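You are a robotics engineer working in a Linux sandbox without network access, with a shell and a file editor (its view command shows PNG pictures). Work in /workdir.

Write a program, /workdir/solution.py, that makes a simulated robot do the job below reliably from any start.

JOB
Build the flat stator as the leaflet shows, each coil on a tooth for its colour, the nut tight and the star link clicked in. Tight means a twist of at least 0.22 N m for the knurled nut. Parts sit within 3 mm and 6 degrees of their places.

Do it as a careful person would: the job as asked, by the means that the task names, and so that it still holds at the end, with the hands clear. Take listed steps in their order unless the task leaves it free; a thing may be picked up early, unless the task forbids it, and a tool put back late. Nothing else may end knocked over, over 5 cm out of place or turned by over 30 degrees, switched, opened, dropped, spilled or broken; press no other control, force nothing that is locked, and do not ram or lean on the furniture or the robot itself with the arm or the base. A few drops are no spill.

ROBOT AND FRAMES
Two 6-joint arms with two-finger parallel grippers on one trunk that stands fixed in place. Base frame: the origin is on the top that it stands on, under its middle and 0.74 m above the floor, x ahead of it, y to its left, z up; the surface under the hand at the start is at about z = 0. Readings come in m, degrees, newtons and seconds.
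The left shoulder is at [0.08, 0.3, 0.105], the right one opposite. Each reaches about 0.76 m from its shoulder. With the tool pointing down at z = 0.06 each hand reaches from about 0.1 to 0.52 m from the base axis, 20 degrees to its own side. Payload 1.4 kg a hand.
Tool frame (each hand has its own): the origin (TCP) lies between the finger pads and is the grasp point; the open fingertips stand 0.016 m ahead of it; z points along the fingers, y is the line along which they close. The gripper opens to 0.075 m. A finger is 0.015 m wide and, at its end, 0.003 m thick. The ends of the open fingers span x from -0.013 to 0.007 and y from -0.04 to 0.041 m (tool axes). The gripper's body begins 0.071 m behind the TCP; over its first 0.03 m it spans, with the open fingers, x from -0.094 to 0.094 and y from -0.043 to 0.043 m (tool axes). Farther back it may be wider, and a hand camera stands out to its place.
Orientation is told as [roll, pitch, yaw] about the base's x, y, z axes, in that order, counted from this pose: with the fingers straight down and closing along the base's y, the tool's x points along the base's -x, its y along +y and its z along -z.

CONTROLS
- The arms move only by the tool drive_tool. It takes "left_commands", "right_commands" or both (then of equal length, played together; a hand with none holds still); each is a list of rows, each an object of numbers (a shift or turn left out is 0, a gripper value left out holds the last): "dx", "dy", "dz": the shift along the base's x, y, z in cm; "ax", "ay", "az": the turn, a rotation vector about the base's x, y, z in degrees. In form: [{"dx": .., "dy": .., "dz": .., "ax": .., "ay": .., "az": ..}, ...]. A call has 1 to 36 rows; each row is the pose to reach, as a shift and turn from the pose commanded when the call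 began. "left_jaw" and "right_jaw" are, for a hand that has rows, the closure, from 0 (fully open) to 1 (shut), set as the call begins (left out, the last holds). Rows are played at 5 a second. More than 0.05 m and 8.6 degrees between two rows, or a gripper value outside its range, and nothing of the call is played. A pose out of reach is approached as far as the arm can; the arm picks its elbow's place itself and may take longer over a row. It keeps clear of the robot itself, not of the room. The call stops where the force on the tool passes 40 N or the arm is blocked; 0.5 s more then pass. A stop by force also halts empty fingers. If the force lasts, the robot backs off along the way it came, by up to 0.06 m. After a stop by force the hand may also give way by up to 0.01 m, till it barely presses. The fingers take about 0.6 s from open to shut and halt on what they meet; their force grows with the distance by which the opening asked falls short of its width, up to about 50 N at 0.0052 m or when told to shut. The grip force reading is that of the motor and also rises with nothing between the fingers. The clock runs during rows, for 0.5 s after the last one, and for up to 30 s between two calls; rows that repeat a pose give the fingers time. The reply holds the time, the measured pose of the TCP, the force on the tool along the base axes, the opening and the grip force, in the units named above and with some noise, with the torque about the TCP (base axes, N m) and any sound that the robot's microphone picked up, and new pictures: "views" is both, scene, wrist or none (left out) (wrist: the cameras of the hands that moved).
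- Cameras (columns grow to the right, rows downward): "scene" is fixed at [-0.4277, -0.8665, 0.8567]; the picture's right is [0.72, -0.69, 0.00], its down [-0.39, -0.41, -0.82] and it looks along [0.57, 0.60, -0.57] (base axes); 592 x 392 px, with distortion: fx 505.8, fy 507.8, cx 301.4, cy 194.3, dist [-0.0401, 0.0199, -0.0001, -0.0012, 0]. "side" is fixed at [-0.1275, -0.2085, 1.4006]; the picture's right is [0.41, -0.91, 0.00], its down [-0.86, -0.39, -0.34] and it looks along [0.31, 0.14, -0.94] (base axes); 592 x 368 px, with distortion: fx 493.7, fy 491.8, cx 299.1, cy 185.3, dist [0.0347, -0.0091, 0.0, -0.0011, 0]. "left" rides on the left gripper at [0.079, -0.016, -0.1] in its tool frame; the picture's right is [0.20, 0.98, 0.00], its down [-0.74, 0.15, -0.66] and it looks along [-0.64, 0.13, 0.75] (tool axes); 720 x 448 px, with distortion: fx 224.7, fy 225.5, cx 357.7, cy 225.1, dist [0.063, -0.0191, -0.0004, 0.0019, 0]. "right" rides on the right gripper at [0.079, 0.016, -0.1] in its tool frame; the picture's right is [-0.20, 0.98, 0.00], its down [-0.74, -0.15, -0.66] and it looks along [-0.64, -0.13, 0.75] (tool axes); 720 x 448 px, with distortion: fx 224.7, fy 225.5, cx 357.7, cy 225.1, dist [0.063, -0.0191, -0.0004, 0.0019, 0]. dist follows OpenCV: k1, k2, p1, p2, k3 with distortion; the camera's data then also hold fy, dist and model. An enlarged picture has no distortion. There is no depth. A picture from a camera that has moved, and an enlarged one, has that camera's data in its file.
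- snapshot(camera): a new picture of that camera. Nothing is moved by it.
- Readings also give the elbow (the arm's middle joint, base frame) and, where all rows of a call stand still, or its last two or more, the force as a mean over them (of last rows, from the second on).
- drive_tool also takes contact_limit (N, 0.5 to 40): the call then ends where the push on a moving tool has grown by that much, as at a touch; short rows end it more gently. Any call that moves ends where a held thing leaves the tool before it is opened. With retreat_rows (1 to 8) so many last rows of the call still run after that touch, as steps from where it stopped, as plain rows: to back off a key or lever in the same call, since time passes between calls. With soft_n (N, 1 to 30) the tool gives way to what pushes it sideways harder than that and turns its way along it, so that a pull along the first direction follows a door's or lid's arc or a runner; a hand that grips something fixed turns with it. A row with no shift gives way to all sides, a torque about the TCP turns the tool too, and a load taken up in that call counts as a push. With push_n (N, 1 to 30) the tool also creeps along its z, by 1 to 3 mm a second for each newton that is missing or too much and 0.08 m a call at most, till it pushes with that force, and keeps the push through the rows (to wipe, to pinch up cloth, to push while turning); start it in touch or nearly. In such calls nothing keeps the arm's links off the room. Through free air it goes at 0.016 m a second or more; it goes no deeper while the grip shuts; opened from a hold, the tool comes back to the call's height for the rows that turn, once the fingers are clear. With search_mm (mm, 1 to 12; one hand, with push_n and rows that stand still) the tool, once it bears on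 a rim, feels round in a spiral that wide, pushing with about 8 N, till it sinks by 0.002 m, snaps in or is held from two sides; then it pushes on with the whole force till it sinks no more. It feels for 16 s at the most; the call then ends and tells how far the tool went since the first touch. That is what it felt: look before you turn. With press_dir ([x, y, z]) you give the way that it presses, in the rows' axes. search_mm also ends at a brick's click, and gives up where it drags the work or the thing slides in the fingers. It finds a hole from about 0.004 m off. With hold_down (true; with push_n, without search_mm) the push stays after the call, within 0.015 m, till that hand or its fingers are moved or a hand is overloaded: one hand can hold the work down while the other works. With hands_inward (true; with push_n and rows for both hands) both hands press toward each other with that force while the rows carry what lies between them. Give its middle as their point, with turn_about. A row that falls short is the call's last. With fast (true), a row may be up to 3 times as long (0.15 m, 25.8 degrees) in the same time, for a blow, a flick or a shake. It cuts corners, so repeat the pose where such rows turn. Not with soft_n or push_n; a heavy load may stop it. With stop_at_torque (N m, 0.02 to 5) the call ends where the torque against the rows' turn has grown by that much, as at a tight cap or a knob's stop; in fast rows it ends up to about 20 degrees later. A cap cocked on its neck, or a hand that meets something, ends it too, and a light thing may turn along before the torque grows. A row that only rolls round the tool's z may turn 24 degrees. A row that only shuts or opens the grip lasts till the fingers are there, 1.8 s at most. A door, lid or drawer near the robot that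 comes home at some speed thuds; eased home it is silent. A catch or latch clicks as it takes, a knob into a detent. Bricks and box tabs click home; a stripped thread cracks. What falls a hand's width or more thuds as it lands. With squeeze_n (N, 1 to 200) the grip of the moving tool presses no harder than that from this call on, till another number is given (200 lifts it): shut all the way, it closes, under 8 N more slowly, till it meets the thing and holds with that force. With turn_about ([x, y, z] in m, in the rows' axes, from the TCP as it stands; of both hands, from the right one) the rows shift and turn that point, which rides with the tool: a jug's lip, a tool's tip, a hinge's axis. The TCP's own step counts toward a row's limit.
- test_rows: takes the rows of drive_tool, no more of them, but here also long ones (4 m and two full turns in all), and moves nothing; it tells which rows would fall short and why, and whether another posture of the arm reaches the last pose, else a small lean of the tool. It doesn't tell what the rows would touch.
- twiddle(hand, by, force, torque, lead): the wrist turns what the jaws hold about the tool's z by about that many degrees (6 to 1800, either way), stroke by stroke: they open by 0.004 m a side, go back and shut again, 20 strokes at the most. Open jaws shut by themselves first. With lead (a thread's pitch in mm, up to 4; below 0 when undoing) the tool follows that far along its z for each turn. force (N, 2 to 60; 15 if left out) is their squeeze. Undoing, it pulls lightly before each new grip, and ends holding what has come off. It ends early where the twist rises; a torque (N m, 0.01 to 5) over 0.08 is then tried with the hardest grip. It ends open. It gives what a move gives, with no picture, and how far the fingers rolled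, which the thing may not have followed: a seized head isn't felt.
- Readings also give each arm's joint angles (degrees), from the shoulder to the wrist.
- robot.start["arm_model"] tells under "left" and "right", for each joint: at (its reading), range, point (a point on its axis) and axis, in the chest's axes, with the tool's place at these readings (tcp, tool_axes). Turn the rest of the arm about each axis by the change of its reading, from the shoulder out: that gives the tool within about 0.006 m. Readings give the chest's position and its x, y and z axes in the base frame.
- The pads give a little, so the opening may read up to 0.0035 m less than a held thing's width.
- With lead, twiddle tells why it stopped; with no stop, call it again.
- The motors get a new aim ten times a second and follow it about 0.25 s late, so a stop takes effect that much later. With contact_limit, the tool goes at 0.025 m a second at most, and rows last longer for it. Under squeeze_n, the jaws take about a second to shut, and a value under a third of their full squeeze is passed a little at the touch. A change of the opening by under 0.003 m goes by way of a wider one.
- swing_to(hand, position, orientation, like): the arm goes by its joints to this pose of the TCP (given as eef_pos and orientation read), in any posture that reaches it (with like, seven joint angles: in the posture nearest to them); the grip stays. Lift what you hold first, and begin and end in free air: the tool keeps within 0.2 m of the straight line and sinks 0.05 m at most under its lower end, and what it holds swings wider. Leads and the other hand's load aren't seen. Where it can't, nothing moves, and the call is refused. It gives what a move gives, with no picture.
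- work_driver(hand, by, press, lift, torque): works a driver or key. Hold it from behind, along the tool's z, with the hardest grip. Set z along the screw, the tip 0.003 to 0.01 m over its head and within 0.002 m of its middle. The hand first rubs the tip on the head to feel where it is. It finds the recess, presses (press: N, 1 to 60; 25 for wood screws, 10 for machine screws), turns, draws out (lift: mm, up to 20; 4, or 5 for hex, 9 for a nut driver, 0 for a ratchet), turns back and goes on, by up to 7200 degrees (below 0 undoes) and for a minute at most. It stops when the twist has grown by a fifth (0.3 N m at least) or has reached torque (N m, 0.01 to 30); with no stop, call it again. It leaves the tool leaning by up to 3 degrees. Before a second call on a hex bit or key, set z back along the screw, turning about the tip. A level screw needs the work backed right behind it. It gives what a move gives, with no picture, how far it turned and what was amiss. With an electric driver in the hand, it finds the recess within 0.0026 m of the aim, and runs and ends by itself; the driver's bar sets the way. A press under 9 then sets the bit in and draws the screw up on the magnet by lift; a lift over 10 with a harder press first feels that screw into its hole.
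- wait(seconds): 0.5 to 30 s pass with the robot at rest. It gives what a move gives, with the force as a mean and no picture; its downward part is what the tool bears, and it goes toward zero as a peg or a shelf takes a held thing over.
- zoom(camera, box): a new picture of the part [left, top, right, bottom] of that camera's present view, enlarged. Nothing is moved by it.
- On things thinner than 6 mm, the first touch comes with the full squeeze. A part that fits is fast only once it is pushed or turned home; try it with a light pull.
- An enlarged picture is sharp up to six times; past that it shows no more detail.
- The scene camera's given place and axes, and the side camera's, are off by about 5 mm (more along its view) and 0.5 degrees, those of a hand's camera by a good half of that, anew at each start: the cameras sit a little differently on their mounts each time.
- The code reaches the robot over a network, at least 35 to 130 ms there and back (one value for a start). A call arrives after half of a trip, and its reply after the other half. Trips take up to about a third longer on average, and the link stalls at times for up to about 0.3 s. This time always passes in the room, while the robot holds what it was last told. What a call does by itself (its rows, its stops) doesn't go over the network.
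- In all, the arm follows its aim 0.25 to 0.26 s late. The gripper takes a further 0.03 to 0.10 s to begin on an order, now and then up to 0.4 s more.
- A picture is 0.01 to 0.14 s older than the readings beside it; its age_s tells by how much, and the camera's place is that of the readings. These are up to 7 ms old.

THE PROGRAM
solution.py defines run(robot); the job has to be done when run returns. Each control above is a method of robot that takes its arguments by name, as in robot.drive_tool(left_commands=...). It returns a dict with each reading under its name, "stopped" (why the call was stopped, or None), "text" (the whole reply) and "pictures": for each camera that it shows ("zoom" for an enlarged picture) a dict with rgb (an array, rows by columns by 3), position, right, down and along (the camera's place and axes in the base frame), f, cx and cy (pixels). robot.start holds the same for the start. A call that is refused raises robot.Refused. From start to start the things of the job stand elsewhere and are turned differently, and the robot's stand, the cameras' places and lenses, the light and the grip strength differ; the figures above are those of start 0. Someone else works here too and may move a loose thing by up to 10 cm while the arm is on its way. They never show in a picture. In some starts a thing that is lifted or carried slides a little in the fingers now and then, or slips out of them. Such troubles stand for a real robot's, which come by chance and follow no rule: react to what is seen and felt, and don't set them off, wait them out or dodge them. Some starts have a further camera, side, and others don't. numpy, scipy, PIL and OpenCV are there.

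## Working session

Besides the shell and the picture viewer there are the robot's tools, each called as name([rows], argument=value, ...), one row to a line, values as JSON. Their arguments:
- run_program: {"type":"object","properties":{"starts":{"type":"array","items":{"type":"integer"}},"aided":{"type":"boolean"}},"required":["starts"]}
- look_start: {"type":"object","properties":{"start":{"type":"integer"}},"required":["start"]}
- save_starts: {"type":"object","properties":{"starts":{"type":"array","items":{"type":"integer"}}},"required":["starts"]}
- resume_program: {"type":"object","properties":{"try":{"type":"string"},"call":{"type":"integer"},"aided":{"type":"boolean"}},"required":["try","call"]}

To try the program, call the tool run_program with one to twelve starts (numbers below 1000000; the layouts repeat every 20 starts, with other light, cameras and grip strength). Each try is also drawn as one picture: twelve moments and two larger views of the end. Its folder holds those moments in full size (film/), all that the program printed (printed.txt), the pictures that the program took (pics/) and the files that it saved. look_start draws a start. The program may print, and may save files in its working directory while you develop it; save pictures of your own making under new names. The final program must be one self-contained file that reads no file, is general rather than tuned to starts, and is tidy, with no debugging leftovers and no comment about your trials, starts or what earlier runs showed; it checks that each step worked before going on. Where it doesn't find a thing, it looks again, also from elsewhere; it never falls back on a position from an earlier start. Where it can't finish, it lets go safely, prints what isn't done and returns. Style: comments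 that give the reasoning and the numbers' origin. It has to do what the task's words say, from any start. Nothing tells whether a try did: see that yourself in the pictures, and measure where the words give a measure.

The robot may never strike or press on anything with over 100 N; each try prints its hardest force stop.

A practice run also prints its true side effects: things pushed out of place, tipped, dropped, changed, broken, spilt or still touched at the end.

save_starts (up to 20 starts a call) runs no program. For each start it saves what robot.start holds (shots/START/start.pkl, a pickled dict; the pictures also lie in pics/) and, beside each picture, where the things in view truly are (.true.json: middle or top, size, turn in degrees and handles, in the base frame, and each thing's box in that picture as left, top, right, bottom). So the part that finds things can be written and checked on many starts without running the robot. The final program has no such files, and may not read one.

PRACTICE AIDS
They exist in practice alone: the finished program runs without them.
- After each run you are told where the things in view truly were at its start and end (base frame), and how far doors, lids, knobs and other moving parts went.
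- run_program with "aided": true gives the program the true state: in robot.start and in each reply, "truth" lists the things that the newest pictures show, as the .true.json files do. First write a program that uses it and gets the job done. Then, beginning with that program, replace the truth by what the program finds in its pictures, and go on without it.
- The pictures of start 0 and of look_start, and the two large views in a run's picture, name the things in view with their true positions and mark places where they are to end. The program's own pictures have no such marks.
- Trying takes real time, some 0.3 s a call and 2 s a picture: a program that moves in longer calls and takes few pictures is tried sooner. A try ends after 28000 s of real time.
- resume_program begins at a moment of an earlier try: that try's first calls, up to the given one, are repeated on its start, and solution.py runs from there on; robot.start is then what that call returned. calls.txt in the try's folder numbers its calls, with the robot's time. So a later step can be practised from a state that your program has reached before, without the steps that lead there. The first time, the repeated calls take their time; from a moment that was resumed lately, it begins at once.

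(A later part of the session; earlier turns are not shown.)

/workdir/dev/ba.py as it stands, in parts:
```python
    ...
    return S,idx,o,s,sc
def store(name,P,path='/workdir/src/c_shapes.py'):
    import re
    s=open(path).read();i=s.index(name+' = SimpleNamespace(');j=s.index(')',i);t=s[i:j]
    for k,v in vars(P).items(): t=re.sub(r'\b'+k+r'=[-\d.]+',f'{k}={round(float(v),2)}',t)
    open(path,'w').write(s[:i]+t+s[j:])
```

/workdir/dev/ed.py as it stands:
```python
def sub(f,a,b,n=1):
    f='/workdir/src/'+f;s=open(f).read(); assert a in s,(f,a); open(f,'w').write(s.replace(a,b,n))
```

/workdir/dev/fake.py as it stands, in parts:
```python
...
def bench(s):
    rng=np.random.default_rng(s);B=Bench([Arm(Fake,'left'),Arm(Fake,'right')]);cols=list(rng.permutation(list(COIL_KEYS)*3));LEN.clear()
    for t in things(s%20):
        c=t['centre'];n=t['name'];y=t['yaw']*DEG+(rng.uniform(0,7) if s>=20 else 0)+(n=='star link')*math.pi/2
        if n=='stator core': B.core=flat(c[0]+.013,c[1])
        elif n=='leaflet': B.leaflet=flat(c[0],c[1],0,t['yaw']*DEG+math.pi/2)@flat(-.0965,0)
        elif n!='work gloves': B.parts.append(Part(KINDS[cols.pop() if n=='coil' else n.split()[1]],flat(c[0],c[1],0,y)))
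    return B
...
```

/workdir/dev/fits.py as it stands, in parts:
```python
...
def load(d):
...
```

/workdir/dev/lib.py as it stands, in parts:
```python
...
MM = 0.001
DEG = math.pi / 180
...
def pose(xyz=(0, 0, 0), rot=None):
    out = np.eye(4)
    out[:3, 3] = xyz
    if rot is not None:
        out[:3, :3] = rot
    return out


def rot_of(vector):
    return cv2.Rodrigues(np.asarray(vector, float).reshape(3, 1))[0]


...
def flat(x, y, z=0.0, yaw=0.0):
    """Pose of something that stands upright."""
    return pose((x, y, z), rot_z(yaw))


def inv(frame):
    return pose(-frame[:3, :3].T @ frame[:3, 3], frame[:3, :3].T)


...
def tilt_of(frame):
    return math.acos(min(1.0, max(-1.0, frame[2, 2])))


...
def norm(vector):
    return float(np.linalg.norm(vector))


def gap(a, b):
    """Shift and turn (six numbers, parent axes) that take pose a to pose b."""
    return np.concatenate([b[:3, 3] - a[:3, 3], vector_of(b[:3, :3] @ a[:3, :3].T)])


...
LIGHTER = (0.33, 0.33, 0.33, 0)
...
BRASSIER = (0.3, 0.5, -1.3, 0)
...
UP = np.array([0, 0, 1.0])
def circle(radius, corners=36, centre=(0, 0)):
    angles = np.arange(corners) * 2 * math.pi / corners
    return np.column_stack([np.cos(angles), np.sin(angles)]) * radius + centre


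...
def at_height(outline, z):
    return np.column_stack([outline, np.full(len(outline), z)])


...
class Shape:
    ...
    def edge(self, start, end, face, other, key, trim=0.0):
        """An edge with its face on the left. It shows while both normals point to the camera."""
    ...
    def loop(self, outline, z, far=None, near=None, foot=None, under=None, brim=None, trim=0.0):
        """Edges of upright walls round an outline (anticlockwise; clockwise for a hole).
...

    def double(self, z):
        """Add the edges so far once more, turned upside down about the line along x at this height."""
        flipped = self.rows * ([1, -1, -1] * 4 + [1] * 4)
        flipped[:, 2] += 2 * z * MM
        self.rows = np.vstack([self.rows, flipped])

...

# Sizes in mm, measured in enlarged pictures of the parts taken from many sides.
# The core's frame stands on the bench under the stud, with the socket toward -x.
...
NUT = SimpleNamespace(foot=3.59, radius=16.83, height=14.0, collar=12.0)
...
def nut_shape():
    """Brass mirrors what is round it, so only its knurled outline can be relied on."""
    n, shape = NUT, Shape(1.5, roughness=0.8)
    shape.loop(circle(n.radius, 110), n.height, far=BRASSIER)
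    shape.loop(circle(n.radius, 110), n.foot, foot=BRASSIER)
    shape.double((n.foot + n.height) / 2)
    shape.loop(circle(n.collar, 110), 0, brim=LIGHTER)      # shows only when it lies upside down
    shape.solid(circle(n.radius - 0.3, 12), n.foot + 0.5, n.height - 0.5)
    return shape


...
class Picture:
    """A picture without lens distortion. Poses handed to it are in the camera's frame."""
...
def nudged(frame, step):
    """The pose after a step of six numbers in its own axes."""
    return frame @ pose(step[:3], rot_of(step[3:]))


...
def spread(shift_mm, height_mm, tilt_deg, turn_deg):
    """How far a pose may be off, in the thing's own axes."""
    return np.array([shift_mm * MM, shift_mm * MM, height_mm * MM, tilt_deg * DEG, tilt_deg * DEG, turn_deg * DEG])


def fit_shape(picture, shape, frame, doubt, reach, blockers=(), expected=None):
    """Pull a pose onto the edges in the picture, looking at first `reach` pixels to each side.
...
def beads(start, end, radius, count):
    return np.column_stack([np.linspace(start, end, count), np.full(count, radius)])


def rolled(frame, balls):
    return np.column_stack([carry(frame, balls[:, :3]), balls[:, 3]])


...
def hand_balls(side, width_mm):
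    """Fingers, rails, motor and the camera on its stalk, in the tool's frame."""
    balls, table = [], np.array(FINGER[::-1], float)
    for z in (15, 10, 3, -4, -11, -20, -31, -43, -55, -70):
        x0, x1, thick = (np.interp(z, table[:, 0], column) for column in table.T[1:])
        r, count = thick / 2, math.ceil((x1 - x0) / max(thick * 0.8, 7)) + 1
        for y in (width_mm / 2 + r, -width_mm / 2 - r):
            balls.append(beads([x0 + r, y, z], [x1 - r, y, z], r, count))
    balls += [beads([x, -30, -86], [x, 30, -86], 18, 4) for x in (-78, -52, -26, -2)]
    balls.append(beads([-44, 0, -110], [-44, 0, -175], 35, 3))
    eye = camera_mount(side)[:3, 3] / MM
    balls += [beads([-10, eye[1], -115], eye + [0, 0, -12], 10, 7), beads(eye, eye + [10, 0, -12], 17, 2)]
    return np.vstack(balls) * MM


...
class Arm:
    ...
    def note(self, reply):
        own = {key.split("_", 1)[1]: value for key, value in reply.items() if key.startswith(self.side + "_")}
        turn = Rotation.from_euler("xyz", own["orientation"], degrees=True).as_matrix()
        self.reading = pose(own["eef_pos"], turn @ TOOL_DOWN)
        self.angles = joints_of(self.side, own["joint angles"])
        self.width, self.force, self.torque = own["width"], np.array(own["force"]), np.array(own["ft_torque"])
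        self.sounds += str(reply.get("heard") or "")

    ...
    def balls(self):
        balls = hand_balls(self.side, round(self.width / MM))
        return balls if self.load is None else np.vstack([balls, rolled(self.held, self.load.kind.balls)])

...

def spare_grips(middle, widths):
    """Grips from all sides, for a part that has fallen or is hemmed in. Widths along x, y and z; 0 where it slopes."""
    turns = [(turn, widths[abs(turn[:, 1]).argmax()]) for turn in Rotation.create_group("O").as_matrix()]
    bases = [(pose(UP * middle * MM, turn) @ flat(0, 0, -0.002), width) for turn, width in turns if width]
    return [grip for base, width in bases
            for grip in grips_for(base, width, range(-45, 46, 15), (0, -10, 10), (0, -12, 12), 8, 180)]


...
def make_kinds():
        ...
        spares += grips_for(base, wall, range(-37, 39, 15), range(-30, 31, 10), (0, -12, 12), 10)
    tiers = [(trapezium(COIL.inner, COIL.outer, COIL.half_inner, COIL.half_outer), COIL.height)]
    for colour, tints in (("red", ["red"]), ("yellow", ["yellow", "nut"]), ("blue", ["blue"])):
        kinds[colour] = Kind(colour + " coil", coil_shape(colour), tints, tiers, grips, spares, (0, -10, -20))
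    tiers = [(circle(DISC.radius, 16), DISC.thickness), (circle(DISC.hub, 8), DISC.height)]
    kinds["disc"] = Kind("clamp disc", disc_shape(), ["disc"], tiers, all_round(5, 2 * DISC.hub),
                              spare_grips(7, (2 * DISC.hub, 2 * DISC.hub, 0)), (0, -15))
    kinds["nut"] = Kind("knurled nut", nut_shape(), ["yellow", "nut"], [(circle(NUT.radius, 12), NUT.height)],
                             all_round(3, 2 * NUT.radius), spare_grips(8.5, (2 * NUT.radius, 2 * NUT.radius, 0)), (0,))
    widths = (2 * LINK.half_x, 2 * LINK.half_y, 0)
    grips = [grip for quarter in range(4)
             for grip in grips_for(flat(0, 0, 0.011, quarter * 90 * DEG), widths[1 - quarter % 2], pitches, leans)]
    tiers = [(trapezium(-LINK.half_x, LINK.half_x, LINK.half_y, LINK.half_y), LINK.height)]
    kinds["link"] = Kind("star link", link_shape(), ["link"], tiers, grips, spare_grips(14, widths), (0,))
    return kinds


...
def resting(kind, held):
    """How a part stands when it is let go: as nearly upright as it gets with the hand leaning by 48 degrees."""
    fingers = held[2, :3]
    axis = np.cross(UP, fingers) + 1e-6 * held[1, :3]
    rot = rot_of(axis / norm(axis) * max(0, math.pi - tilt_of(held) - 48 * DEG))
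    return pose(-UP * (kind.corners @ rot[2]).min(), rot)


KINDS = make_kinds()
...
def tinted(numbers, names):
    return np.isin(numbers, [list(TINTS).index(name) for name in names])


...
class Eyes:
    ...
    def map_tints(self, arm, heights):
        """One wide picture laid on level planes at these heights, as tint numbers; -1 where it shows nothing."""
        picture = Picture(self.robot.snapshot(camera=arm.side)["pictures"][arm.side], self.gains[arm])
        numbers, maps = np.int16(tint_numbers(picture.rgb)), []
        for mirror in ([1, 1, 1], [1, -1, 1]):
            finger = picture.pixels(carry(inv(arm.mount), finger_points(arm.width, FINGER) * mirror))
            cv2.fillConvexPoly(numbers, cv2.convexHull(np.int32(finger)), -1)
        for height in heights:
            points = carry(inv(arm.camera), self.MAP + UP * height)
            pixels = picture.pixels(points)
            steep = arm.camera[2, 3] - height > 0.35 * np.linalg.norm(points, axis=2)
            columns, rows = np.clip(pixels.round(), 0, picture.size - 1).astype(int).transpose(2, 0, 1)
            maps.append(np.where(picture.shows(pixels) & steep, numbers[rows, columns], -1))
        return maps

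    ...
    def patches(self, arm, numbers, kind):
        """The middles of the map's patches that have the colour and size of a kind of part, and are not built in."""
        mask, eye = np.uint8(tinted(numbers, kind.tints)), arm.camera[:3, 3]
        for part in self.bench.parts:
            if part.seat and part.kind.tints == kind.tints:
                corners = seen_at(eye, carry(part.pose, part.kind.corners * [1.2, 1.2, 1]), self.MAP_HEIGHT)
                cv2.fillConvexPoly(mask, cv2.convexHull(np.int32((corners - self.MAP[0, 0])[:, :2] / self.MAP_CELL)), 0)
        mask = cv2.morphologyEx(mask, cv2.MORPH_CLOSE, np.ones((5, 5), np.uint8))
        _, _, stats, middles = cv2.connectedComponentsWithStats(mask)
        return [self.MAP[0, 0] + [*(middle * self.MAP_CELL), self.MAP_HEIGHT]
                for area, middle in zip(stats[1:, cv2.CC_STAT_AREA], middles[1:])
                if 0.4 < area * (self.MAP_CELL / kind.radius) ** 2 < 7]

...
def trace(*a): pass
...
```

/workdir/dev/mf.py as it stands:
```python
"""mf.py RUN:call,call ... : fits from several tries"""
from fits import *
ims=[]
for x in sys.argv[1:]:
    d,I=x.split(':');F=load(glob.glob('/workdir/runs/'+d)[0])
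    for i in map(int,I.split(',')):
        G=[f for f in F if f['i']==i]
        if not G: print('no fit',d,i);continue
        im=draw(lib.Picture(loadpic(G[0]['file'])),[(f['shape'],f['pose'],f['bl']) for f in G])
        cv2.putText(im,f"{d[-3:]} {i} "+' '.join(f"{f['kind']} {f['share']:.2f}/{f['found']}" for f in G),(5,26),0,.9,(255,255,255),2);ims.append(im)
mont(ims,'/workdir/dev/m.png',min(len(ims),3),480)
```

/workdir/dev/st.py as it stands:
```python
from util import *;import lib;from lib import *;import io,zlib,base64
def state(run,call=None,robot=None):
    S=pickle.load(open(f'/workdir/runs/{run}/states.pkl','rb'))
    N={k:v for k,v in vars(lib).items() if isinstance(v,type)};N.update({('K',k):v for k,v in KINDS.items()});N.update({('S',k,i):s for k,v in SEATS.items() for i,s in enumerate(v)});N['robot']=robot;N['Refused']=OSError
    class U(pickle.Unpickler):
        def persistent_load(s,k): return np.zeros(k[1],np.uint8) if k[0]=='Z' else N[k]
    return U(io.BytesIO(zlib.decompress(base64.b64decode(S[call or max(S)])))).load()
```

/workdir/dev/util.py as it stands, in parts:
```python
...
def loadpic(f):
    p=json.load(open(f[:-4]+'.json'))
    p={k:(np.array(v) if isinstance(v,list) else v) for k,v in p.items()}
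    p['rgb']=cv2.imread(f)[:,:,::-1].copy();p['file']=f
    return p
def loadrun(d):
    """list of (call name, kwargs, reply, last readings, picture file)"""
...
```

View /workdir/dev/m.png

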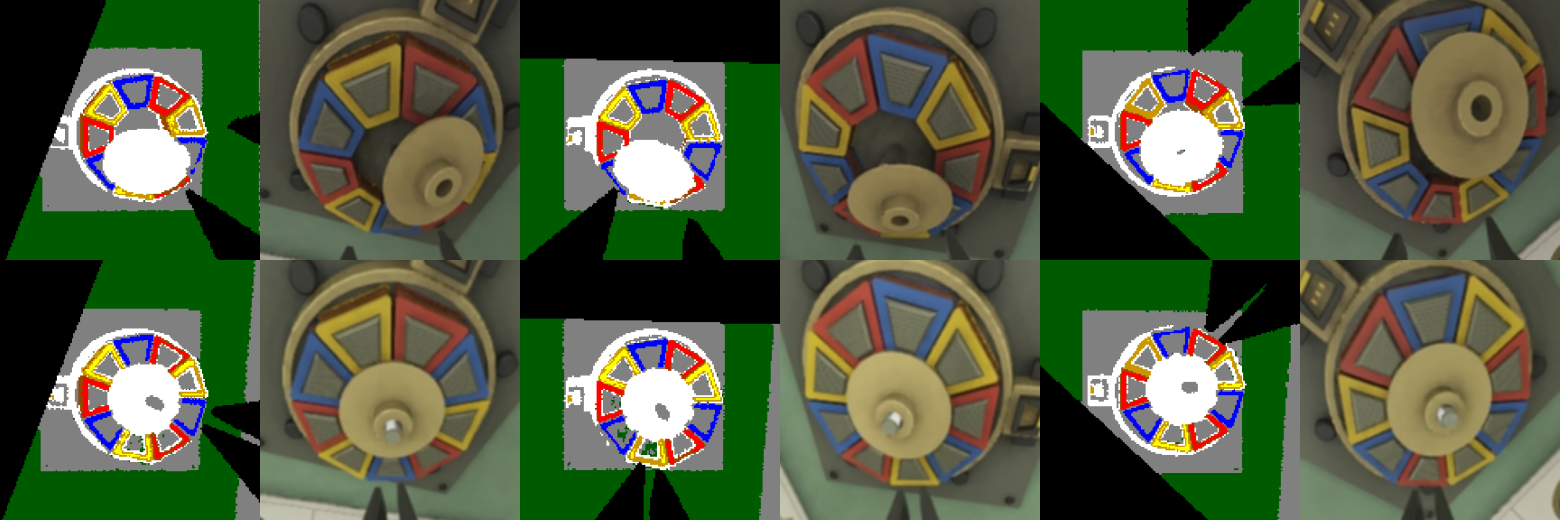

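```bash
cd /workdir/dev && cat > t4.py <<'E'
from st import *
tot=np.zeros(4,int)
for d in sorted(glob.glob('/workdir/runs/02[126]_*')):
    run=d[14:];S=pickle.load(open(d+'/states.pkl','rb'));J=state(run,min(S));R=loadrun(d);o=[]
    P=[p for p in J.bench.parts if p.kind is KINDS['disc']][0].pose[:2,3]
    for i,(name,kw,r,last,f) in enumerate(R,1):
        if i<min(S) and name=='snapshot':
            a=next(a for a in J.bench.arms if a.side==kw['camera']);a.note(last)
            class Rb:
                def snapshot(s,camera): return {'pictures':{camera:loadpic(f)}}
            J.eyes.robot=Rb()
            num,=J.eyes.map_tints(a,[J.eyes.MAP_HEIGHT])
            m=cv2.morphologyEx(np.uint8(tinted(num,['disc'])),cv2.MORPH_OPEN,np.ones((7,7),np.uint8))
            A=[J.eyes.patches(a,n,KINDS['disc']) for n in (num,np.where(m,6,0))]
            hit=[sum(norm(p[:2]-P)<.025 for p in x) for x in A];tot+=hit+[len(x)-h for x,h in zip(A,hit)]
            if any(hit): o.append(f'{hit[0]}{hit[1]}')
    print(run,*o,end=' | ')
print(tot)
E
python3 t4.py; grep -A12 "test drop knurled" ../runs/026_start135/trace.txt | cut -c1-130 | head -14;  grep -A40 "test drop star" ../runs/026_start124/trace.txt | cut -c1-130 | head -40
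```

```text
021_start14 11 11 11 11 11 11 11 11 11 11 | 021_start18 11 11 11 11 11 11 11 11 | 021_start19 11 11 11 11 11 11 | 021_start20 11 01 01 11 11 11 11 | 021_start21 11 11 11 11 | 021_start23 11 11 11 11 11 | 021_start24 11 11 11 11 11 | 021_start25 11 11 11 11 11 11 11 | 021_start27 11 11 11 11 11 11 11 | 021_start28 11 11 11 11 11 11 | 021_start35 11 11 11 11 | 021_start36 11 11 11 | 022_start102 11 11 11 11 11 11 11 | 022_start106 11 11 11 | 022_start109 11 11 11 11 11 11 | 022_start110 11 11 11 11 11 11 11 | 022_start111 11 11 11 11 11 | 022_start112 11 11 11 11 11 11 11 | 022_start113 11 11 11 11 11 | 022_start117 11 11 11 11 11 | 026_start120 11 01 01 11 11 11 11 | 026_start121 11 11 11 11 | 026_start123 11 11 11 11 11 | 026_start124 11 11 11 11 11 11 | 026_start125 11 10 11 11 11 11 11 11 | 026_start127 11 11 11 10 11 11 11 | 026_start128 11 11 11 11 11 11 | 026_start132 11 11 11 11 11 11 11 | 026_start134 11 11 11 11 11 11 11 11 11 11 | 026_start135 11 11 11 11 11 | 026_start138 11 11 11 11 11 11 11 11 | 026_start139 11 11 11 11 11 11 | [ 192  194 1888 1010]
527 NOTE test drop knurled nut [376.7 -93.9  88.9]
527 SETBACK test drop knurled nut
531 found knurled nut [ 362.3 -109.6   41.2] 48.25
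531 SETBACK the next part is out of sight or out of reach
531 SETBACK the next part is out of sight or out of reach
531 SETBACK the next part is out of sight or out of reach
531 SETBACK the next part is out of sight or out of reach
531 SETBACK the next part is out of sight or out of reach
531 SETBACK the next part is out of sight or out of reach
531 SETBACK the next part is out of sight or out of reach
523 NOTE test drop star link [ 384.1 -233.9   77.5]
523 SETBACK test drop star link
527 found star link [ 400.7 -305.5   10. ] 88.92
531 pick star link right -45 13.06 [ 1.4 -1.8 -0.1 -0.9 -2.4 -0.4]
533  down [-0.1  0.6  0.3 -0.2  0.5  0.5] [ 0.3 -0.3  2.3]
534  shut 25.20 [ 0.1 -0.4  0.6]
535  held 25.20 [0. 0. 0. 0. 0. 0.]
537  SLID [ 0.5 -0.1 -2.6  0.3  0.8  0.4]
539  set 0.00 [ 0.9 -0.4  4.7  0.4 -0.4  0.1] [ 1.9 -2.7  4. ]
545 SETBACK the star link is not where it was
548 found star link [ 411.  -247.8   10.1] 89.96
552 pick star link right 15 8.56 [-1.8  0.1 -1.6 -1.4  2.6  0.8]
554 pick star link right 15 8.56 [-0.4  0.4  0.1 -0.1  0.2  0.1]
556  down [-0.7  0.7 -0.8  0.9 -0.1  0. ] [-5.7 -1.8 -0.7]
557  shut 25.40 [-1.9 -1.7 -0.7]
558  held 25.40 [0. 0. 0. 0. 0. 0.]
560  SLID [ 1.3  0.  -3.5  1.9  1.5  1.1]
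562  set 27.00 [ 0.1 -0.1 -2.1 -0.4 -0.4 -0. ] [-1.7  0.7  3.4]
569 SETBACK the star link is not where it was
572 found star link [ 409.9 -258.8   10.4] 90.90
576 pick star link right 0 8.00 [-0.7 -1.5 -3.  -0.1 -0.2 -0.2]
578  down [-1.1  0.8  0.4  0.2 -0.5  0.8] [0.4 0.2 0.5]
579  shut 25.00 [ 1.3 -0.3  1. ]
580  held 25.00 [0. 0. 0. 0. 0. 0.]
584  set 42.00 [-1.5 -0.1 -3.2 -0.4 -0.5  0.1] [-0.5  0.3  3. ]
591 SETBACK the star link is not where it was
594 found star link [ 408.6 -259.9   10.6] 91.27
598 pick star link right 0 8.00 [-0.7 -1.7 -3.3  0.1 -0.7 -0. ]
600  down [-0.6  0.6  0.5  0.1 -0.2  0.3] [0.4 0.6 0.7]
601  shut 25.10 [-1.1  0.2  0. ]
602  held 25.10 [0. 0. 0. 0. 0. 0.]
604  SLID [-0.8  0.4 -2.7  0.9 -0.1  0.9]
606  set 42.00 [-1.5 -0.1 -3.  -0.4 -0.1 -0.1] [-1.6  1.1  2.3]
613 SETBACK the star link is not where it was
616 found star link [ 406.5 -260.    10.5] 91.20
620 pick star link right 0 8.00 [-0.2 -0.8 -3.4 -0.2 -0.3 -0.3]
622  down [-0.6  0.4  0.1  0.2 -0.7  0.5] [1.1 0.6 1.3]
623  shut 25.20 [1.5 0.2 1.1]
624  held 25.20 [0. 0. 0. 0. 0. 0.]
626  SLID [-1.2  0.3 -3.3  1.  -0.2  0.9]
```

```bash
cd /workdir/dev && cat > t5.py <<'E'
from st import *
for d in sorted(glob.glob('/workdir/runs/02[26]_*')):
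    run=d[14:];J=state(run);C=pickle.load(open(d+'/log.pkl','rb'))
    for l in open(d+'/trace.txt'):
        if '  set ' in l:
            i=int(l.split()[0]);n,kw,r=C[i];a=J.bench.arms['right_commands' in kw];a.note(r)
            T=a.tool
            if tilt_of(T)>150*DEG: continue
            b=rolled(T,hand_balls(a.side,round(a.width/MM)));z=b[:,2]-b[:,3]
            print(run[-3:],l[:48].strip(),'xz %.2f yz %.2f'%(T[2,0],T[2,1]),'low rails %.1f cam %.1f fing %.1f'%(z[-28:-12].min()/MM,z[-9:].min()/MM,z[:-28].min()/MM),'STOP' if r['stopped'] else '','STOP0' if C[i-1][2].get('stopped') else '',r[a.side+'_force'][2],np.round(norm(r[a.side+'_ft_torque']),2))
E
python3 t5.py
```

```text
102 273  set 0.00 [-1.1 -1.8  2.5 -0.5  0.2  0.2] [ xz -0.50 yz 0.01 low rails 87.4 cam 60.6 fing 14.3   10.0 0.27
102 295  set 0.00 [0.6 4.  1.7 1.1 0.  0.1] [ 0.2  0 xz -0.51 yz -0.01 low rails 86.1 cam 59.0 fing 13.3   10.3 0.26
106 301  set 42.00 [ 2.   0.2  0.9 -0.1 -1.   0.1] [ xz 0.00 yz 0.75 low rails 46.6 cam 67.6 fing 11.2   4.0 0.06
106 530  set 0.00 [ 0.4 -1.2  0.9 -0.7  0.2 -0.2] [ xz 0.70 yz -0.01 low rails 16.3 cam 92.5 fing 9.7 STOP  5.8 0.81
106 745  set 0.00 [ 3.2  0.2  3.7  0.2 -0.2 -0.4] [ xz 0.71 yz 0.01 low rails 16.1 cam 93.2 fing 12.1 STOP  4.4 0.81
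109 387  set 0.00 [ 0.4  0.6  2.6 -0.1 -0.2 -0.1] [- xz -0.61 yz 0.00 low rails 81.4 cam 44.7 fing 14.9   7.8 0.23
111 100  set 42.00 [-1.  -0.1 -0.1 -0.2  0.4 -0.2] [ xz 0.02 yz 0.75 low rails 48.8 cam 97.0 fing 14.7   1.8 0.06
113 310  set 12.00 [ 1.4 -1.8 -1.9 -0.1 -0.3 -0.2] [ xz -0.79 yz 0.05 low rails 55.0 cam 2.5 fing 6.9   2.7 0.05
120 164  set 42.00 [ 0.3 -1.1  0.7 -0.6  0.4 -0.1] [ xz -0.01 yz -0.75 low rails 44.8 cam 89.7 fing 9.9   3.5 0.06
120 598  set 87.00 [-0.9 -0.5  5.1 -0.3  0.9  0.2] [ xz 0.72 yz 0.01 low rails 14.7 cam 92.1 fing 11.7 STOP  -0.5 0.1
120 616  set 0.00 [-0.4 -1.6  0.6 -0.4  0.4  0. ] [ xz 0.68 yz -0.05 low rails 16.5 cam 92.6 fing 7.9   4.9 0.26
121 146  set 0.00 [ 1.6 -0.8  3.1 -0.2 -0.8  0. ] [- xz 0.52 yz -0.01 low rails 44.8 cam 113.2 fing 12.5   5.7 0.14
121 622  set 27.00 [ 1.9 -0.4  0.2 -0.  -0.1  0. ] [ xz -0.75 yz 0.01 low rails 61.8 cam 12.0 fing 8.4   9.9 0.14
121 650  set 12.00 [ 0.1  0.1 -1.2  0.3  1.1  0.7] [ xz 0.69 yz 0.03 low rails 16.6 cam 93.0 fing 9.5   0.6 0.07
123 366  set 0.00 [ 2.6 -0.5  0.9 -0.6 -0.9 -0.3] [- xz 0.50 yz -0.12 low rails 40.9 cam 109.6 fing 8.1   4.8 0.06
124 133  set 0.00 [-0.1 -0.3 -0.3 -0.3 -0.   0.2] [- xz -0.51 yz 0.01 low rails 84.3 cam 57.8 fing 11.4   5.7 0.02
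124 539  set 0.00 [ 0.9 -0.4  4.7  0.4 -0.4  0.1] [ xz 0.70 yz 0.01 low rails 15.0 cam 92.0 fing 9.9 STOP  4.0 0.63
124 562  set 27.00 [ 0.1 -0.1 -2.1 -0.4 -0.4 -0. ] [ xz -0.76 yz 0.00 low rails 59.6 cam 8.3 fing 7.2   3.4 0.05
124 584  set 42.00 [-1.5 -0.1 -3.2 -0.4 -0.5  0.1] [ xz -0.75 yz -0.01 low rails 59.4 cam 10.0 fing 5.4   3.0 0.13
124 606  set 42.00 [-1.5 -0.1 -3.  -0.4 -0.1 -0.1] [ xz -0.74 yz -0.01 low rails 59.5 cam 10.4 fing 4.9   2.3 0.11
124 628  set 42.00 [-0.9 -0.5 -3.  -0.3 -0.3 -0.1] [ xz -0.74 yz -0.00 low rails 59.0 cam 9.8 fing 4.3   2.4 0.08
124 650  set 42.00 [-0.8 -0.6 -3.2 -0.3 -0.1 -0. ] [ xz -0.74 yz -0.01 low rails 60.2 cam 11.3 fing 5.5   4.2 0.1
124 672  set 42.00 [-1.2 -0.1 -3.3 -0.4 -0.4  0.1] [ xz -0.74 yz -0.01 low rails 60.2 cam 11.0 fing 5.7   2.8 0.11
127 220  set 0.00 [ 2.2  8.   3.6  1.7 -0.8  0.2] [- xz -0.51 yz -0.04 low rails 88.1 cam 60.8 fing 16.6   11.3 0.23
127 259  set 42.00 [-1.2 -1.9 -3.6 -0.8  0.3  0.1] [ xz 0.01 yz 0.79 low rails 33.7 cam 82.3 fing 5.0   1.0 0.07
135 209  set 12.00 [ 0.1  3.5  0.4  0.8 -0.1 -0.1] [ xz -0.76 yz 0.00 low rails 63.9 cam 12.9 fing 11.4   3.1 0.08
139 477  set 87.00 [-1.3 -0.8  9.8  0.3  0.8 -0.3] [ xz 0.75 yz -0.01 low rails 14.0 cam 92.2 fing 11.5 STOP STOP0 1.4 0.35
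```

```bash
cd /workdir/dev && cat > t5.py <<'E'
from st import *
for d in sorted(glob.glob('/workdir/runs/02[1-6]_*')):
    run=d[14:]
    if not os.path.exists(d+'/states.pkl'): continue
    J=state(run);C=pickle.load(open(d+'/log.pkl','rb'))
    for i,(n,kw,r) in enumerate(C):
        if n!='drive_tool' or 'refused' in r: continue
        a=J.bench.arms['right_commands' in kw];a.note(r);T=a.tool
        b=rolled(T,hand_balls(a.side,round(a.width/MM)));z=b[:,2]-b[:,3]
        if z[-28:-12].min()<.024:
            F,M=a.force,a.torque
            print(run[-3:],i,'xz %.2f'%T[2,0],'rails %.1f tcp %.1f w %.0f'%(z[-28:-12].min()/MM,T[2,3]/MM,a.width/MM),(r['stopped'] or '')[:22],F,M,'back',-T[:2,2],(a.joints/DEG).round())
E
python3 t5.py; ls ../runs/026_start124/film
```

```text
106 529 xz 0.70 rails 19.0 tcp 29.8 w 32  [-0.4  0.  -0.1] [-0.06  0.01 -0.01] back [ 0.35 -0.6 ] [ 19.   0.  58. -49. -43.  76.]
106 530 xz 0.70 rails 16.3 tcp 27.1 w 32 stopped in row 4 (righ [ 4.3 -3.3  5.8] [-0.76 -0.26  0.13] back [ 0.35 -0.6 ] [ 20.   1.  58. -50. -43.  76.]
106 531 xz 0.70 rails 16.6 tcp 27.9 w 44  [ 4.5 -1.2  6.8] [-1.   -0.22  0.43] back [ 0.34 -0.61] [ 20.   1.  58. -50. -44.  76.]
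106 744 xz 0.71 rails 16.3 tcp 29.3 w 25  [ 0.2 -0.2  3.5] [-0.32 -0.09  0.03] back [ 0.35 -0.62] [ 17.   3.  57. -48. -44.  72.]
106 745 xz 0.71 rails 16.1 tcp 29.3 w 25 stopped in row 4 (righ [ 4.8 -3.   4.4] [-0.76 -0.18  0.21] back [ 0.35 -0.62] [ 17.   3.  57. -48. -44.  73.]
106 746 xz 0.72 rails 15.8 tcp 30.8 w 36  [ 5.5 -0.3 12.3] [-1.52 -0.41  0.58] back [ 0.34 -0.63] [ 17.   3.  57. -49. -45.  72.]
110 65 xz 0.71 rails 16.0 tcp 28.7 w 32  [-0.5 -1.3  0.1] [ 0.05  0.06 -0.02] back [ 0.35 -0.61] [ 20.   1.  58. -50. -44.  75.]
110 66 xz 0.71 rails 15.1 tcp 28.0 w 32 stopped in row 4 (righ [3.4 0.3 4.5] [-0.64 -0.18  0.11] back [ 0.36 -0.61] [ 20.   2.  58. -50. -44.  76.]
110 67 xz 0.71 rails 15.4 tcp 29.0 w 44  [ 5.6 -3.5 11.2] [-1.44 -0.33  0.59] back [ 0.34 -0.62] [ 20.   1.  59. -51. -45.  76.]
110 92 xz 0.69 rails 14.7 tcp 25.2 w 33  [ 0.5  4.4 15.2] [ 1.77  0.48 -0.52] back [-0.    0.69] [ 13.   9.  50. -47.  43. -72.]
110 93 xz 0.70 rails 11.2 tcp 22.1 w 33  [ 6.   8.9 28. ] [ 3.24  1.   -0.98] back [0.  0.7] [ 13.  10.  50. -47.  43. -73.]
110 94 xz 0.70 rails 15.5 tcp 26.1 w 45  [ 1.3 -0.4  0.4] [ 0.04 -0.02 -0.03] back [-0.01  0.7 ] [ 13.   9.  50. -47.  43. -73.]
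120 597 xz 0.71 rails 16.9 tcp 30.5 w 32  [1.3 0.5 1.5] [ 0.05 -0.02 -0.03] back [0.35 0.62] [-36.   2.  57. -66.  45. -99.]
120 598 xz 0.72 rails 14.7 tcp 30.3 w 32 stopped in row 4 (left [-1.2  1.2 -0.5] [-0.03  0.09 -0.01] back [0.36 0.63] [ -36.    3.   57.  -66.   46. -100.]
120 599 xz 0.72 rails 15.0 tcp 29.8 w 44  [ 0.5 -0.8 -1.9] [0.01 0.01 0.01] back [0.36 0.63] [ -36.    3.   57.  -66.   46. -100.]
120 615 xz 0.67 rails 21.2 tcp 29.7 w 32  [ 1.6  2.4 -0.9] [ 0.02  0.03 -0.02] back [ 0.6  -0.31] [ 58.  31.  15. -41. -42.  87.]
120 616 xz 0.68 rails 16.5 tcp 26.1 w 32  [ 0.9 -1.4  4.9] [-0.09 -0.24  0.02] back [ 0.61 -0.31] [ 58.  32.  15. -42. -43.  87.]
120 617 xz 0.68 rails 16.8 tcp 27.1 w 44  [ 0.1 -1.5  8. ] [-0.25 -0.87 -0.3 ] back [ 0.61 -0.31] [ 58.  31.  16. -42. -43.  87.]
121 650 xz 0.69 rails 16.6 tcp 27.2 w 25  [-0.4  0.1  0.6] [ 0.02  0.07 -0.01] back [0.36 0.59] [ -38.   -1.   60.  -66.   43. -102.]
121 651 xz 0.69 rails 16.1 tcp 26.3 w 37  [-2.5  1.7  1.9] [ 0.14 -0.17  0.11] back [0.35 0.59] [ -38.   -1.   60.  -66.   43. -103.]
124 538 xz 0.70 rails 15.7 tcp 27.5 w 25  [-1.  -1.3  1.2] [0.05 0.06 0.  ] back [-0.35 -0.61] [-21.  14.  43. -66. -44. 102.]
124 539 xz 0.70 rails 15.0 tcp 27.2 w 25 stopped in row 4 (righ [ 1.9 -2.7  4. ] [-0.47  0.42  0.  ] back [-0.36 -0.61] [-21.  14.  43. -67. -44. 103.]
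124 540 xz 0.70 rails 15.4 tcp 27.1 w 37  [ 2.6 -2.5  1.1] [-0.15  0.24  0.12] back [-0.36 -0.6 ] [-20.  14.  44. -67. -44. 103.]
139 476 xz 0.74 rails 13.9 tcp 32.2 w 32 stopped in row 5 (righ [-0.1 -5.1  5.2] [-0.6   0.55  0.15] back [-0.36 -0.65] [-30.  -1.  61. -59. -48.  89.]
139 477 xz 0.75 rails 14.0 tcp 33.3 w 32 stopped in row 3 (righ [-0.8 -0.5  1.4] [-0.32  0.12 -0.05] back [-0.36 -0.66] [-31.  -0.  61. -58. -48.  88.]
139 478 xz 0.75 rails 13.6 tcp 34.2 w 44  [-4.5 -2.7 11.3] [-1.3   0.39 -0.6 ] back [-0.35 -0.66] [-31.   0.  61. -58. -49.  88.]
00_0s.png
01_37s.png
02_77s.png
03_120s.png
04_168s.png
05_239s.png
06_302s.png
07_418s.png
08_579s.png
09_716s.png
10_845s.png
11_967s.png
```

```bash
cd /workdir/dev && grep -A32 "test drop knurled" ../runs/026_start139/trace.txt | cut -c1-120; grep -A22 "test drop knurled" ../runs/026_start120/trace.txt | cut -c1-120; python3 mf.py '026*139:456,458,486,488' '026*120:587,589,608'
```

```text
447 NOTE test drop knurled nut [ 249.6 -227.8   87.9]
447 SETBACK test drop knurled nut
451 found knurled nut [ 264.6 -255.3   14.2] 179.39
456 pick knurled nut left -45 13.06 [ 1.5  1.   2.5 -1.1 -0.4 -0. ]
458  down [0.5 1.  3.4 0.2 0.2 0.1] [ 0.8 -0.5  3.4]
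459  shut 0.00 [ 1.4 -0.7  0.5]
459 SETBACK the fingers missed the knurled nut
466 pick knurled nut right -45 13.06 [ 13.7 -23.7  -0.3  -2.3  -0.8  -0. ]
468 pick knurled nut right -45 13.06 [ 0.4 -0.9 -0.2 -0.1  0.3 -0. ]
470  down [-1.   0.2 -0.4  0.4 -0.1 -0.1] [-0.9 -0.2  1.8]
471  shut 32.20 [-0.2  1.4  0.2]
472  held 32.20 [0. 0. 0. 0. 0. 0.]
475  SLID [ 1.3  0.7 -4.2 -0.8 -0.3  0.8]
477  set 87.00 [-1.3 -0.8  9.8  0.3  0.8 -0.3] [-0.8 -0.5  1.4]
483 pick knurled nut right 30 10.25 [-2.6  4.9  1.8 -4.5  2.7 -1.7]
485 pick knurled nut right 30 10.25 [ 0.9  1.3 -1.1 -0.  -0.  -0.5]
487  down [1.6 0.5 1.1 0.2 1.1 1. ] [-1.7 -0.9  1.6]
488  shut 0.00 [-0.9 -0.3  1.7]
488 SETBACK the fingers missed the knurled nut
494 pick knurled nut right 30 13.25 [ 4.1 -3.6 -0.   0.3 -0.2  0.6]
496 pick knurled nut right 30 13.25 [ 0.9 -1.7 -0.1 -0.2  0.1 -0.3]
498 pick knurled nut right 30 13.25 [-0.3  0.1  0.4 -0.   0.  -0. ]
500  down [0.1 1.3 0.9 0.4 0.8 0.5] [-0.7  0.5  1.7]
501  shut 0.10 [2.  2.1 3.3]
501 SETBACK the fingers missed the knurled nut
507 pick knurled nut right 30 13.25 [ 1.7 -1.4 -0.3  0.3  0.3  9.6]
509 pick knurled nut right 30 13.25 [ 0.3  1.1  0.3  0.  -0.   0.2]
511  down [1.3 0.5 0.3 0.2 0.8 0.1] [ 0.7 -0.7  0.7]
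512  shut 0.10 [-0.9 -1.2  4.2]
512 SETBACK the fingers missed the knurled nut
518 pick knurled nut right 30 10.25 [-1.5 -3.4 -0.9  0.5  0.1  7.7]
520 pick knurled nut right 30 10.25 [-0.4  0.9  0.5 -0.5  0.1  0.4]
522  down [1.2 0.4 0.8 0.4 1.1 0.2] [-1.   0.5  1. ]
523  shut 0.10 [1.9 0.8 4. ]
581 NOTE test drop knurled nut [ 404.7 -236.1   82. ]
581 SETBACK test drop knurled nut
585 found knurled nut [ 419.1 -204.9   14.2] 179.23
590 pick knurled nut left -45 13.06 [-2.  -0.   3.3 -1.2 -0.4 -0. ]
592  down [-2.3  1.2 -1.7  0.5  0.5 -0.3] [ 3.6 -5.8  1.1]
593  shut 32.20 [ 1.6 -2.   0.1]
594  held 32.20 [0. 0. 0. 0. 0. 0.]
596  SLID [ 0.5 -1.4 -2.5 -0.2  2.3  0.2]
598  set 87.00 [-0.9 -0.5  5.1 -0.3  0.9  0.2] [-1.2  1.2 -0.5]
606 pick knurled nut right 45 13.06 [-2.7  1.1 -1.8  2.9 -1.6  0.4]
608 pick knurled nut right 45 13.06 [-1.7  0.3  0.5  1.8 -1.  -0.3]
610  down [-0.8 -0.7 -0.4  0.3  0.1 -0.4] [0.1 1.  0.8]
611  shut 32.40 [0.  3.  0.7]
612  held 32.40 [0. 0. 0. 0. 0. 0.]
616  set 0.00 [-0.4 -1.6  0.6 -0.4  0.4  0. ] [ 0.9 -1.4  4.9]
621 pick knurled nut right 0 0.00 [ 1.   1.9  3.1  0.7  0.1 -0. ]
623 pick knurled nut right 0 0.00 [ 0.5 -0.4  0.3  0.7 -0.1  0. ]
625  down [-0.8 -1.2 -0.7  0.6  0.1 -0.6] [-0.6  0.9  1.5]
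626  shut 32.70 [-0.1 -0.6 -0.2]
628  SLID [-1.4 -0.5 -2.4 -0.2 -1.5  0. ]
628  held 32.70 [-1.4 -0.5 -2.4 -0.2 -1.5  0. ]
631  line [-1.5  3.7 20.2 -0.1 -0.2  0. ] [-2.5 -2.4 -1.8]
634  line [-0.2  2.9  9.9 -0.2 -0.3 -0. ] [4.  2.2 0.9]
637  line [ 0.4 -1.  11.8 -0.8 -0.9  0. ] [-2.5 -3.8 -2.5]
no fit 026*139 458
no fit 026*139 486
no fit 026*139 488
no fit 026*120 587
no fit 026*120 589
```

```bash
cd /workdir/dev && python3 mf.py '026*139:456,475,485,496' '026*120:606,608'
```

```text
(no output)
```

View /workdir/dev/m.png

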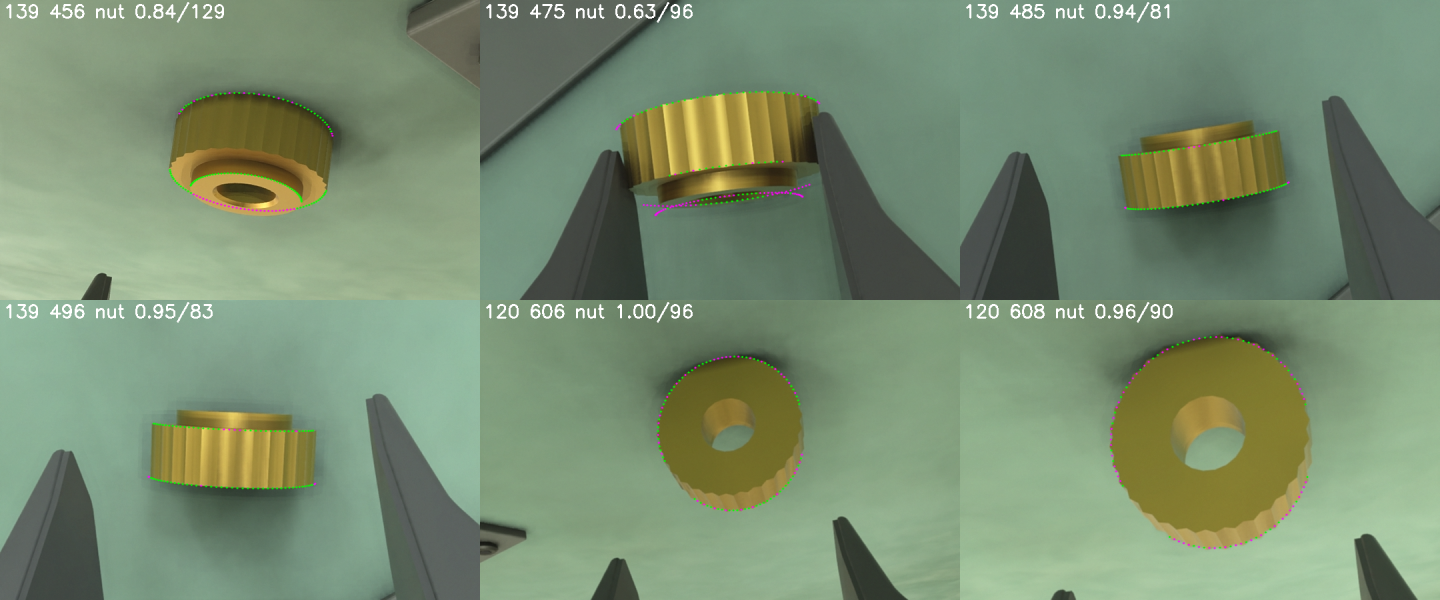

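```bash
cd /workdir/dev && cat refit.py && cp lib.py lib_old.py && python3 - <<'E'
from ed import sub
sub('h_eyes.py','''        mask = cv2.morphologyEx(mask, cv2.MORPH_CLOSE''','''        if kind is KINDS["disc"]:       # the core's rim has the same colour, but is thin
            mask = cv2.morphologyEx(mask, cv2.MORPH_OPEN, np.ones((7, 7), np.uint8))
        mask = cv2.morphologyEx(mask, cv2.MORPH_CLOSE''')
sub('e_room.py','''    balls.append(beads([-44, 0, -110], [-44, 0, -175], 35, 3))
''','''    balls += [beads([-92, -35, -58], [-92, 35, -58], 4, 5), beads([-44, 0, -110], [-44, 0, -175], 35, 3)]
''')
sub('g_plan.py','''    """How a part stands when it is let go: as nearly upright as it gets with the hand leaning by 48 degrees."""
    fingers = held[2, :3]
    axis = np.cross(UP, fingers) + 1e-6 * held[1, :3]
    rot = rot_of(axis / norm(axis) * max(0, math.pi - tilt_of(held) - 48 * DEG))
''','''    """How a part stands when it is let go: as nearly upright as it gets before the leaning hand meets the bench."""
    most = 38 * DEG if held[0, 2] > 0.5 else 48 * DEG       # the gripper's body stands out toward the tool's -x
    axis = np.cross(UP, held[2, :3]) + 1e-6 * held[1, :3]
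    rot = rot_of(axis / norm(axis) * max(0, math.pi - tilt_of(held) - most))
''')
sub('g_plan.py','def spare_grips(middle, widths):','def spare_grips(middle, widths, past=2.0):')
sub('g_plan.py','''    """Grips from all sides, for a part that has fallen or is hemmed in. Widths along x, y and z; 0 where it slopes."""
''','''    """Grips from all sides, for a part that has fallen or is hemmed in.

    The widths are along its x, y and z, and 0 where it slopes. The fingertips go `past` its middle (all in mm).
    """
''')
sub('g_plan.py','@ flat(0, 0, -0.002), width)','@ flat(0, 0, -past * MM), width)')
sub('g_plan.py','spare_grips(8.5, (2 * NUT.radius, 2 * NUT.radius, 0))','spare_grips(8.5, (2 * NUT.radius, 2 * NUT.radius, 0), 4.5)')
sub('c_shapes.py','''    shape.loop(circle(n.collar, 110), 0, brim=LIGHTER)''','''    shape.flanks(circle(n.radius), n.foot, n.height, BRASSIER)
    shape.loop(circle(n.collar, 110), 0, brim=LIGHTER)''')
sub('c_shapes.py','''    def double(self, z):''','''    def flanks(self, outline, z0, z1, key):
        """The upright edges of a prism, each where it is the silhouette."""
        sides = np.roll(outline, -1, axis=0) - outline
        walls = 200 * np.cross(at_height(sides, 0), UP)
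        for corner, before, after in zip(outline, np.roll(walls, 1, axis=0), walls):
            self.edge([*corner, z0], [*corner, z1], before, -after, key, 0.5)
            self.edge([*corner, z1], [*corner, z0], after, -before, key, 0.5)

    def double(self, z):''')
E
./mk.sh
```

```text
"""refit.py RUNS kind : refit recorded fits with the present shapes"""
from fits import *
name=sys.argv[2];rng=np.random.default_rng(0)
for d in sorted(glob.glob('/workdir/runs/'+sys.argv[1])):
    o=[]
    for f in load(d):
        if f['kind']!=name or f['share']<0.45: continue
        C=pickle.load(open(d+'/log.pkl','rb'));lens=loadpic(d+f"/pics/000_{f['side']}.png")
        g=lib.HAND_GREY/np.median(lens['rgb'][370:440,320:400].reshape(-1,3),axis=0)
        pic=lib.Picture(loadpic(f['file']),g);S=lib.KINDS[name].shape
        r=lib.fit_shape(pic,S,f['pose'],lib.spread(2,2,4,4),12,f['bl'])
        o.append(f"{f['i']}:{f['share']:.2f}>{r.share:.2f}({lib.norm(lib.gap(f['pose'],r.pose)[:3])*1000:.1f})")
    print(d[14:],*o)
```

```bash
cd /workdir/dev && cat > t6.py <<'E'
from fits import *
import lib_old
rng=np.random.default_rng(0);A=[]
for d in sorted(glob.glob('/workdir/runs/02[16]_*')):
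    for f in load(d):
        if f['kind']!='nut' or f['share']<0.6 or f['found']<26: continue
        lens=loadpic(d+f"/pics/000_{f['side']}.png");g=lib.HAND_GREY/np.median(lens['rgb'][370:440,320:400].reshape(-1,3),axis=0)
        pic=lib.Picture(loadpic(f['file']),g);st=lib.nudged(f['pose'],np.r_[rng.normal(size=3)*.0007,0,0,0])
        R=[lib.fit_shape(pic,L.KINDS['nut'].shape,st,lib.spread(1.6,1.6,4,4),24,f['bl']) for L in (lib_old,lib)]
        e=lib.inv(f['pose'])[:3,3]
        A.append([lib.norm(e)*1e3,e[2]/lib.norm(e),R[0].share,R[1].share,*lib.gap(R[0].pose,R[1].pose)[:3]*1e3,(lib.norm(R[1].pose[:3,3])-lib.norm(R[0].pose[:3,3]))*1e3,int(d.split('start')[1]),f['i']])
A=np.array(A)
for n,m in (('near',(A[:,0]<155)&(A[:,1]>.6)),('hover',(A[:,0]>=155)&(A[:,0]<200)&(A[:,1]>.3)),('far',A[:,0]>=200),('odd',(A[:,0]<200)&(A[:,1]<=.3))):
    B=A[m];print(n,len(B),'mean',B[:,2:8].mean(0),'sd',B[:,2:8].std(0),'min share',B[:,2:4].min(0))
print(A[(A[:,3]<A[:,2]-.09)][:12])
E
python3 t6.py
```

```text
near 311 mean [ 0.9   0.88  0.01 -0.02 -0.5  -0.49] sd [0.06 0.06 0.08 0.08 0.5  0.49] min share [0.63 0.62]
hover 60 mean [ 0.98  0.97 -0.    0.01 -0.29 -0.29] sd [0.03 0.04 0.14 0.09 0.42 0.42] min share [0.85 0.72]
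far 35 mean [ 0.99  0.98  0.18  0.16 -0.46 -0.57] sd [0.06 0.06 0.37 0.26 0.42 0.52] min share [0.66 0.63]
odd 20 mean [ 0.88  0.85 -0.14  0.1  -0.13 -0.15] sd [0.1  0.08 0.39 0.19 0.53 0.54] min share [0.6  0.57]
[[184.18   0.96   0.85   0.72   0.4    0.42   0.9    0.8   14.   375.  ]
 [180.61   0.99   1.     0.9    0.04  -0.21   0.19   0.22  14.   383.  ]
 [150.5    0.99   0.98   0.87   0.06  -0.07  -0.08  -0.07  14.   389.  ]
 [142.03   0.86   0.97   0.88  -0.    -0.02   0.09   0.09  20.   441.  ]
 [152.19   0.98   0.94   0.78  -0.39   1.26  -1.1   -1.21 120.   614.  ]
 [141.42   0.81   0.9    0.78  -0.06  -0.09  -0.95  -0.93 125.   488.  ]
 [149.77   0.82   0.91   0.79   0.07  -0.07  -1.67  -1.64 132.   458.  ]]
```

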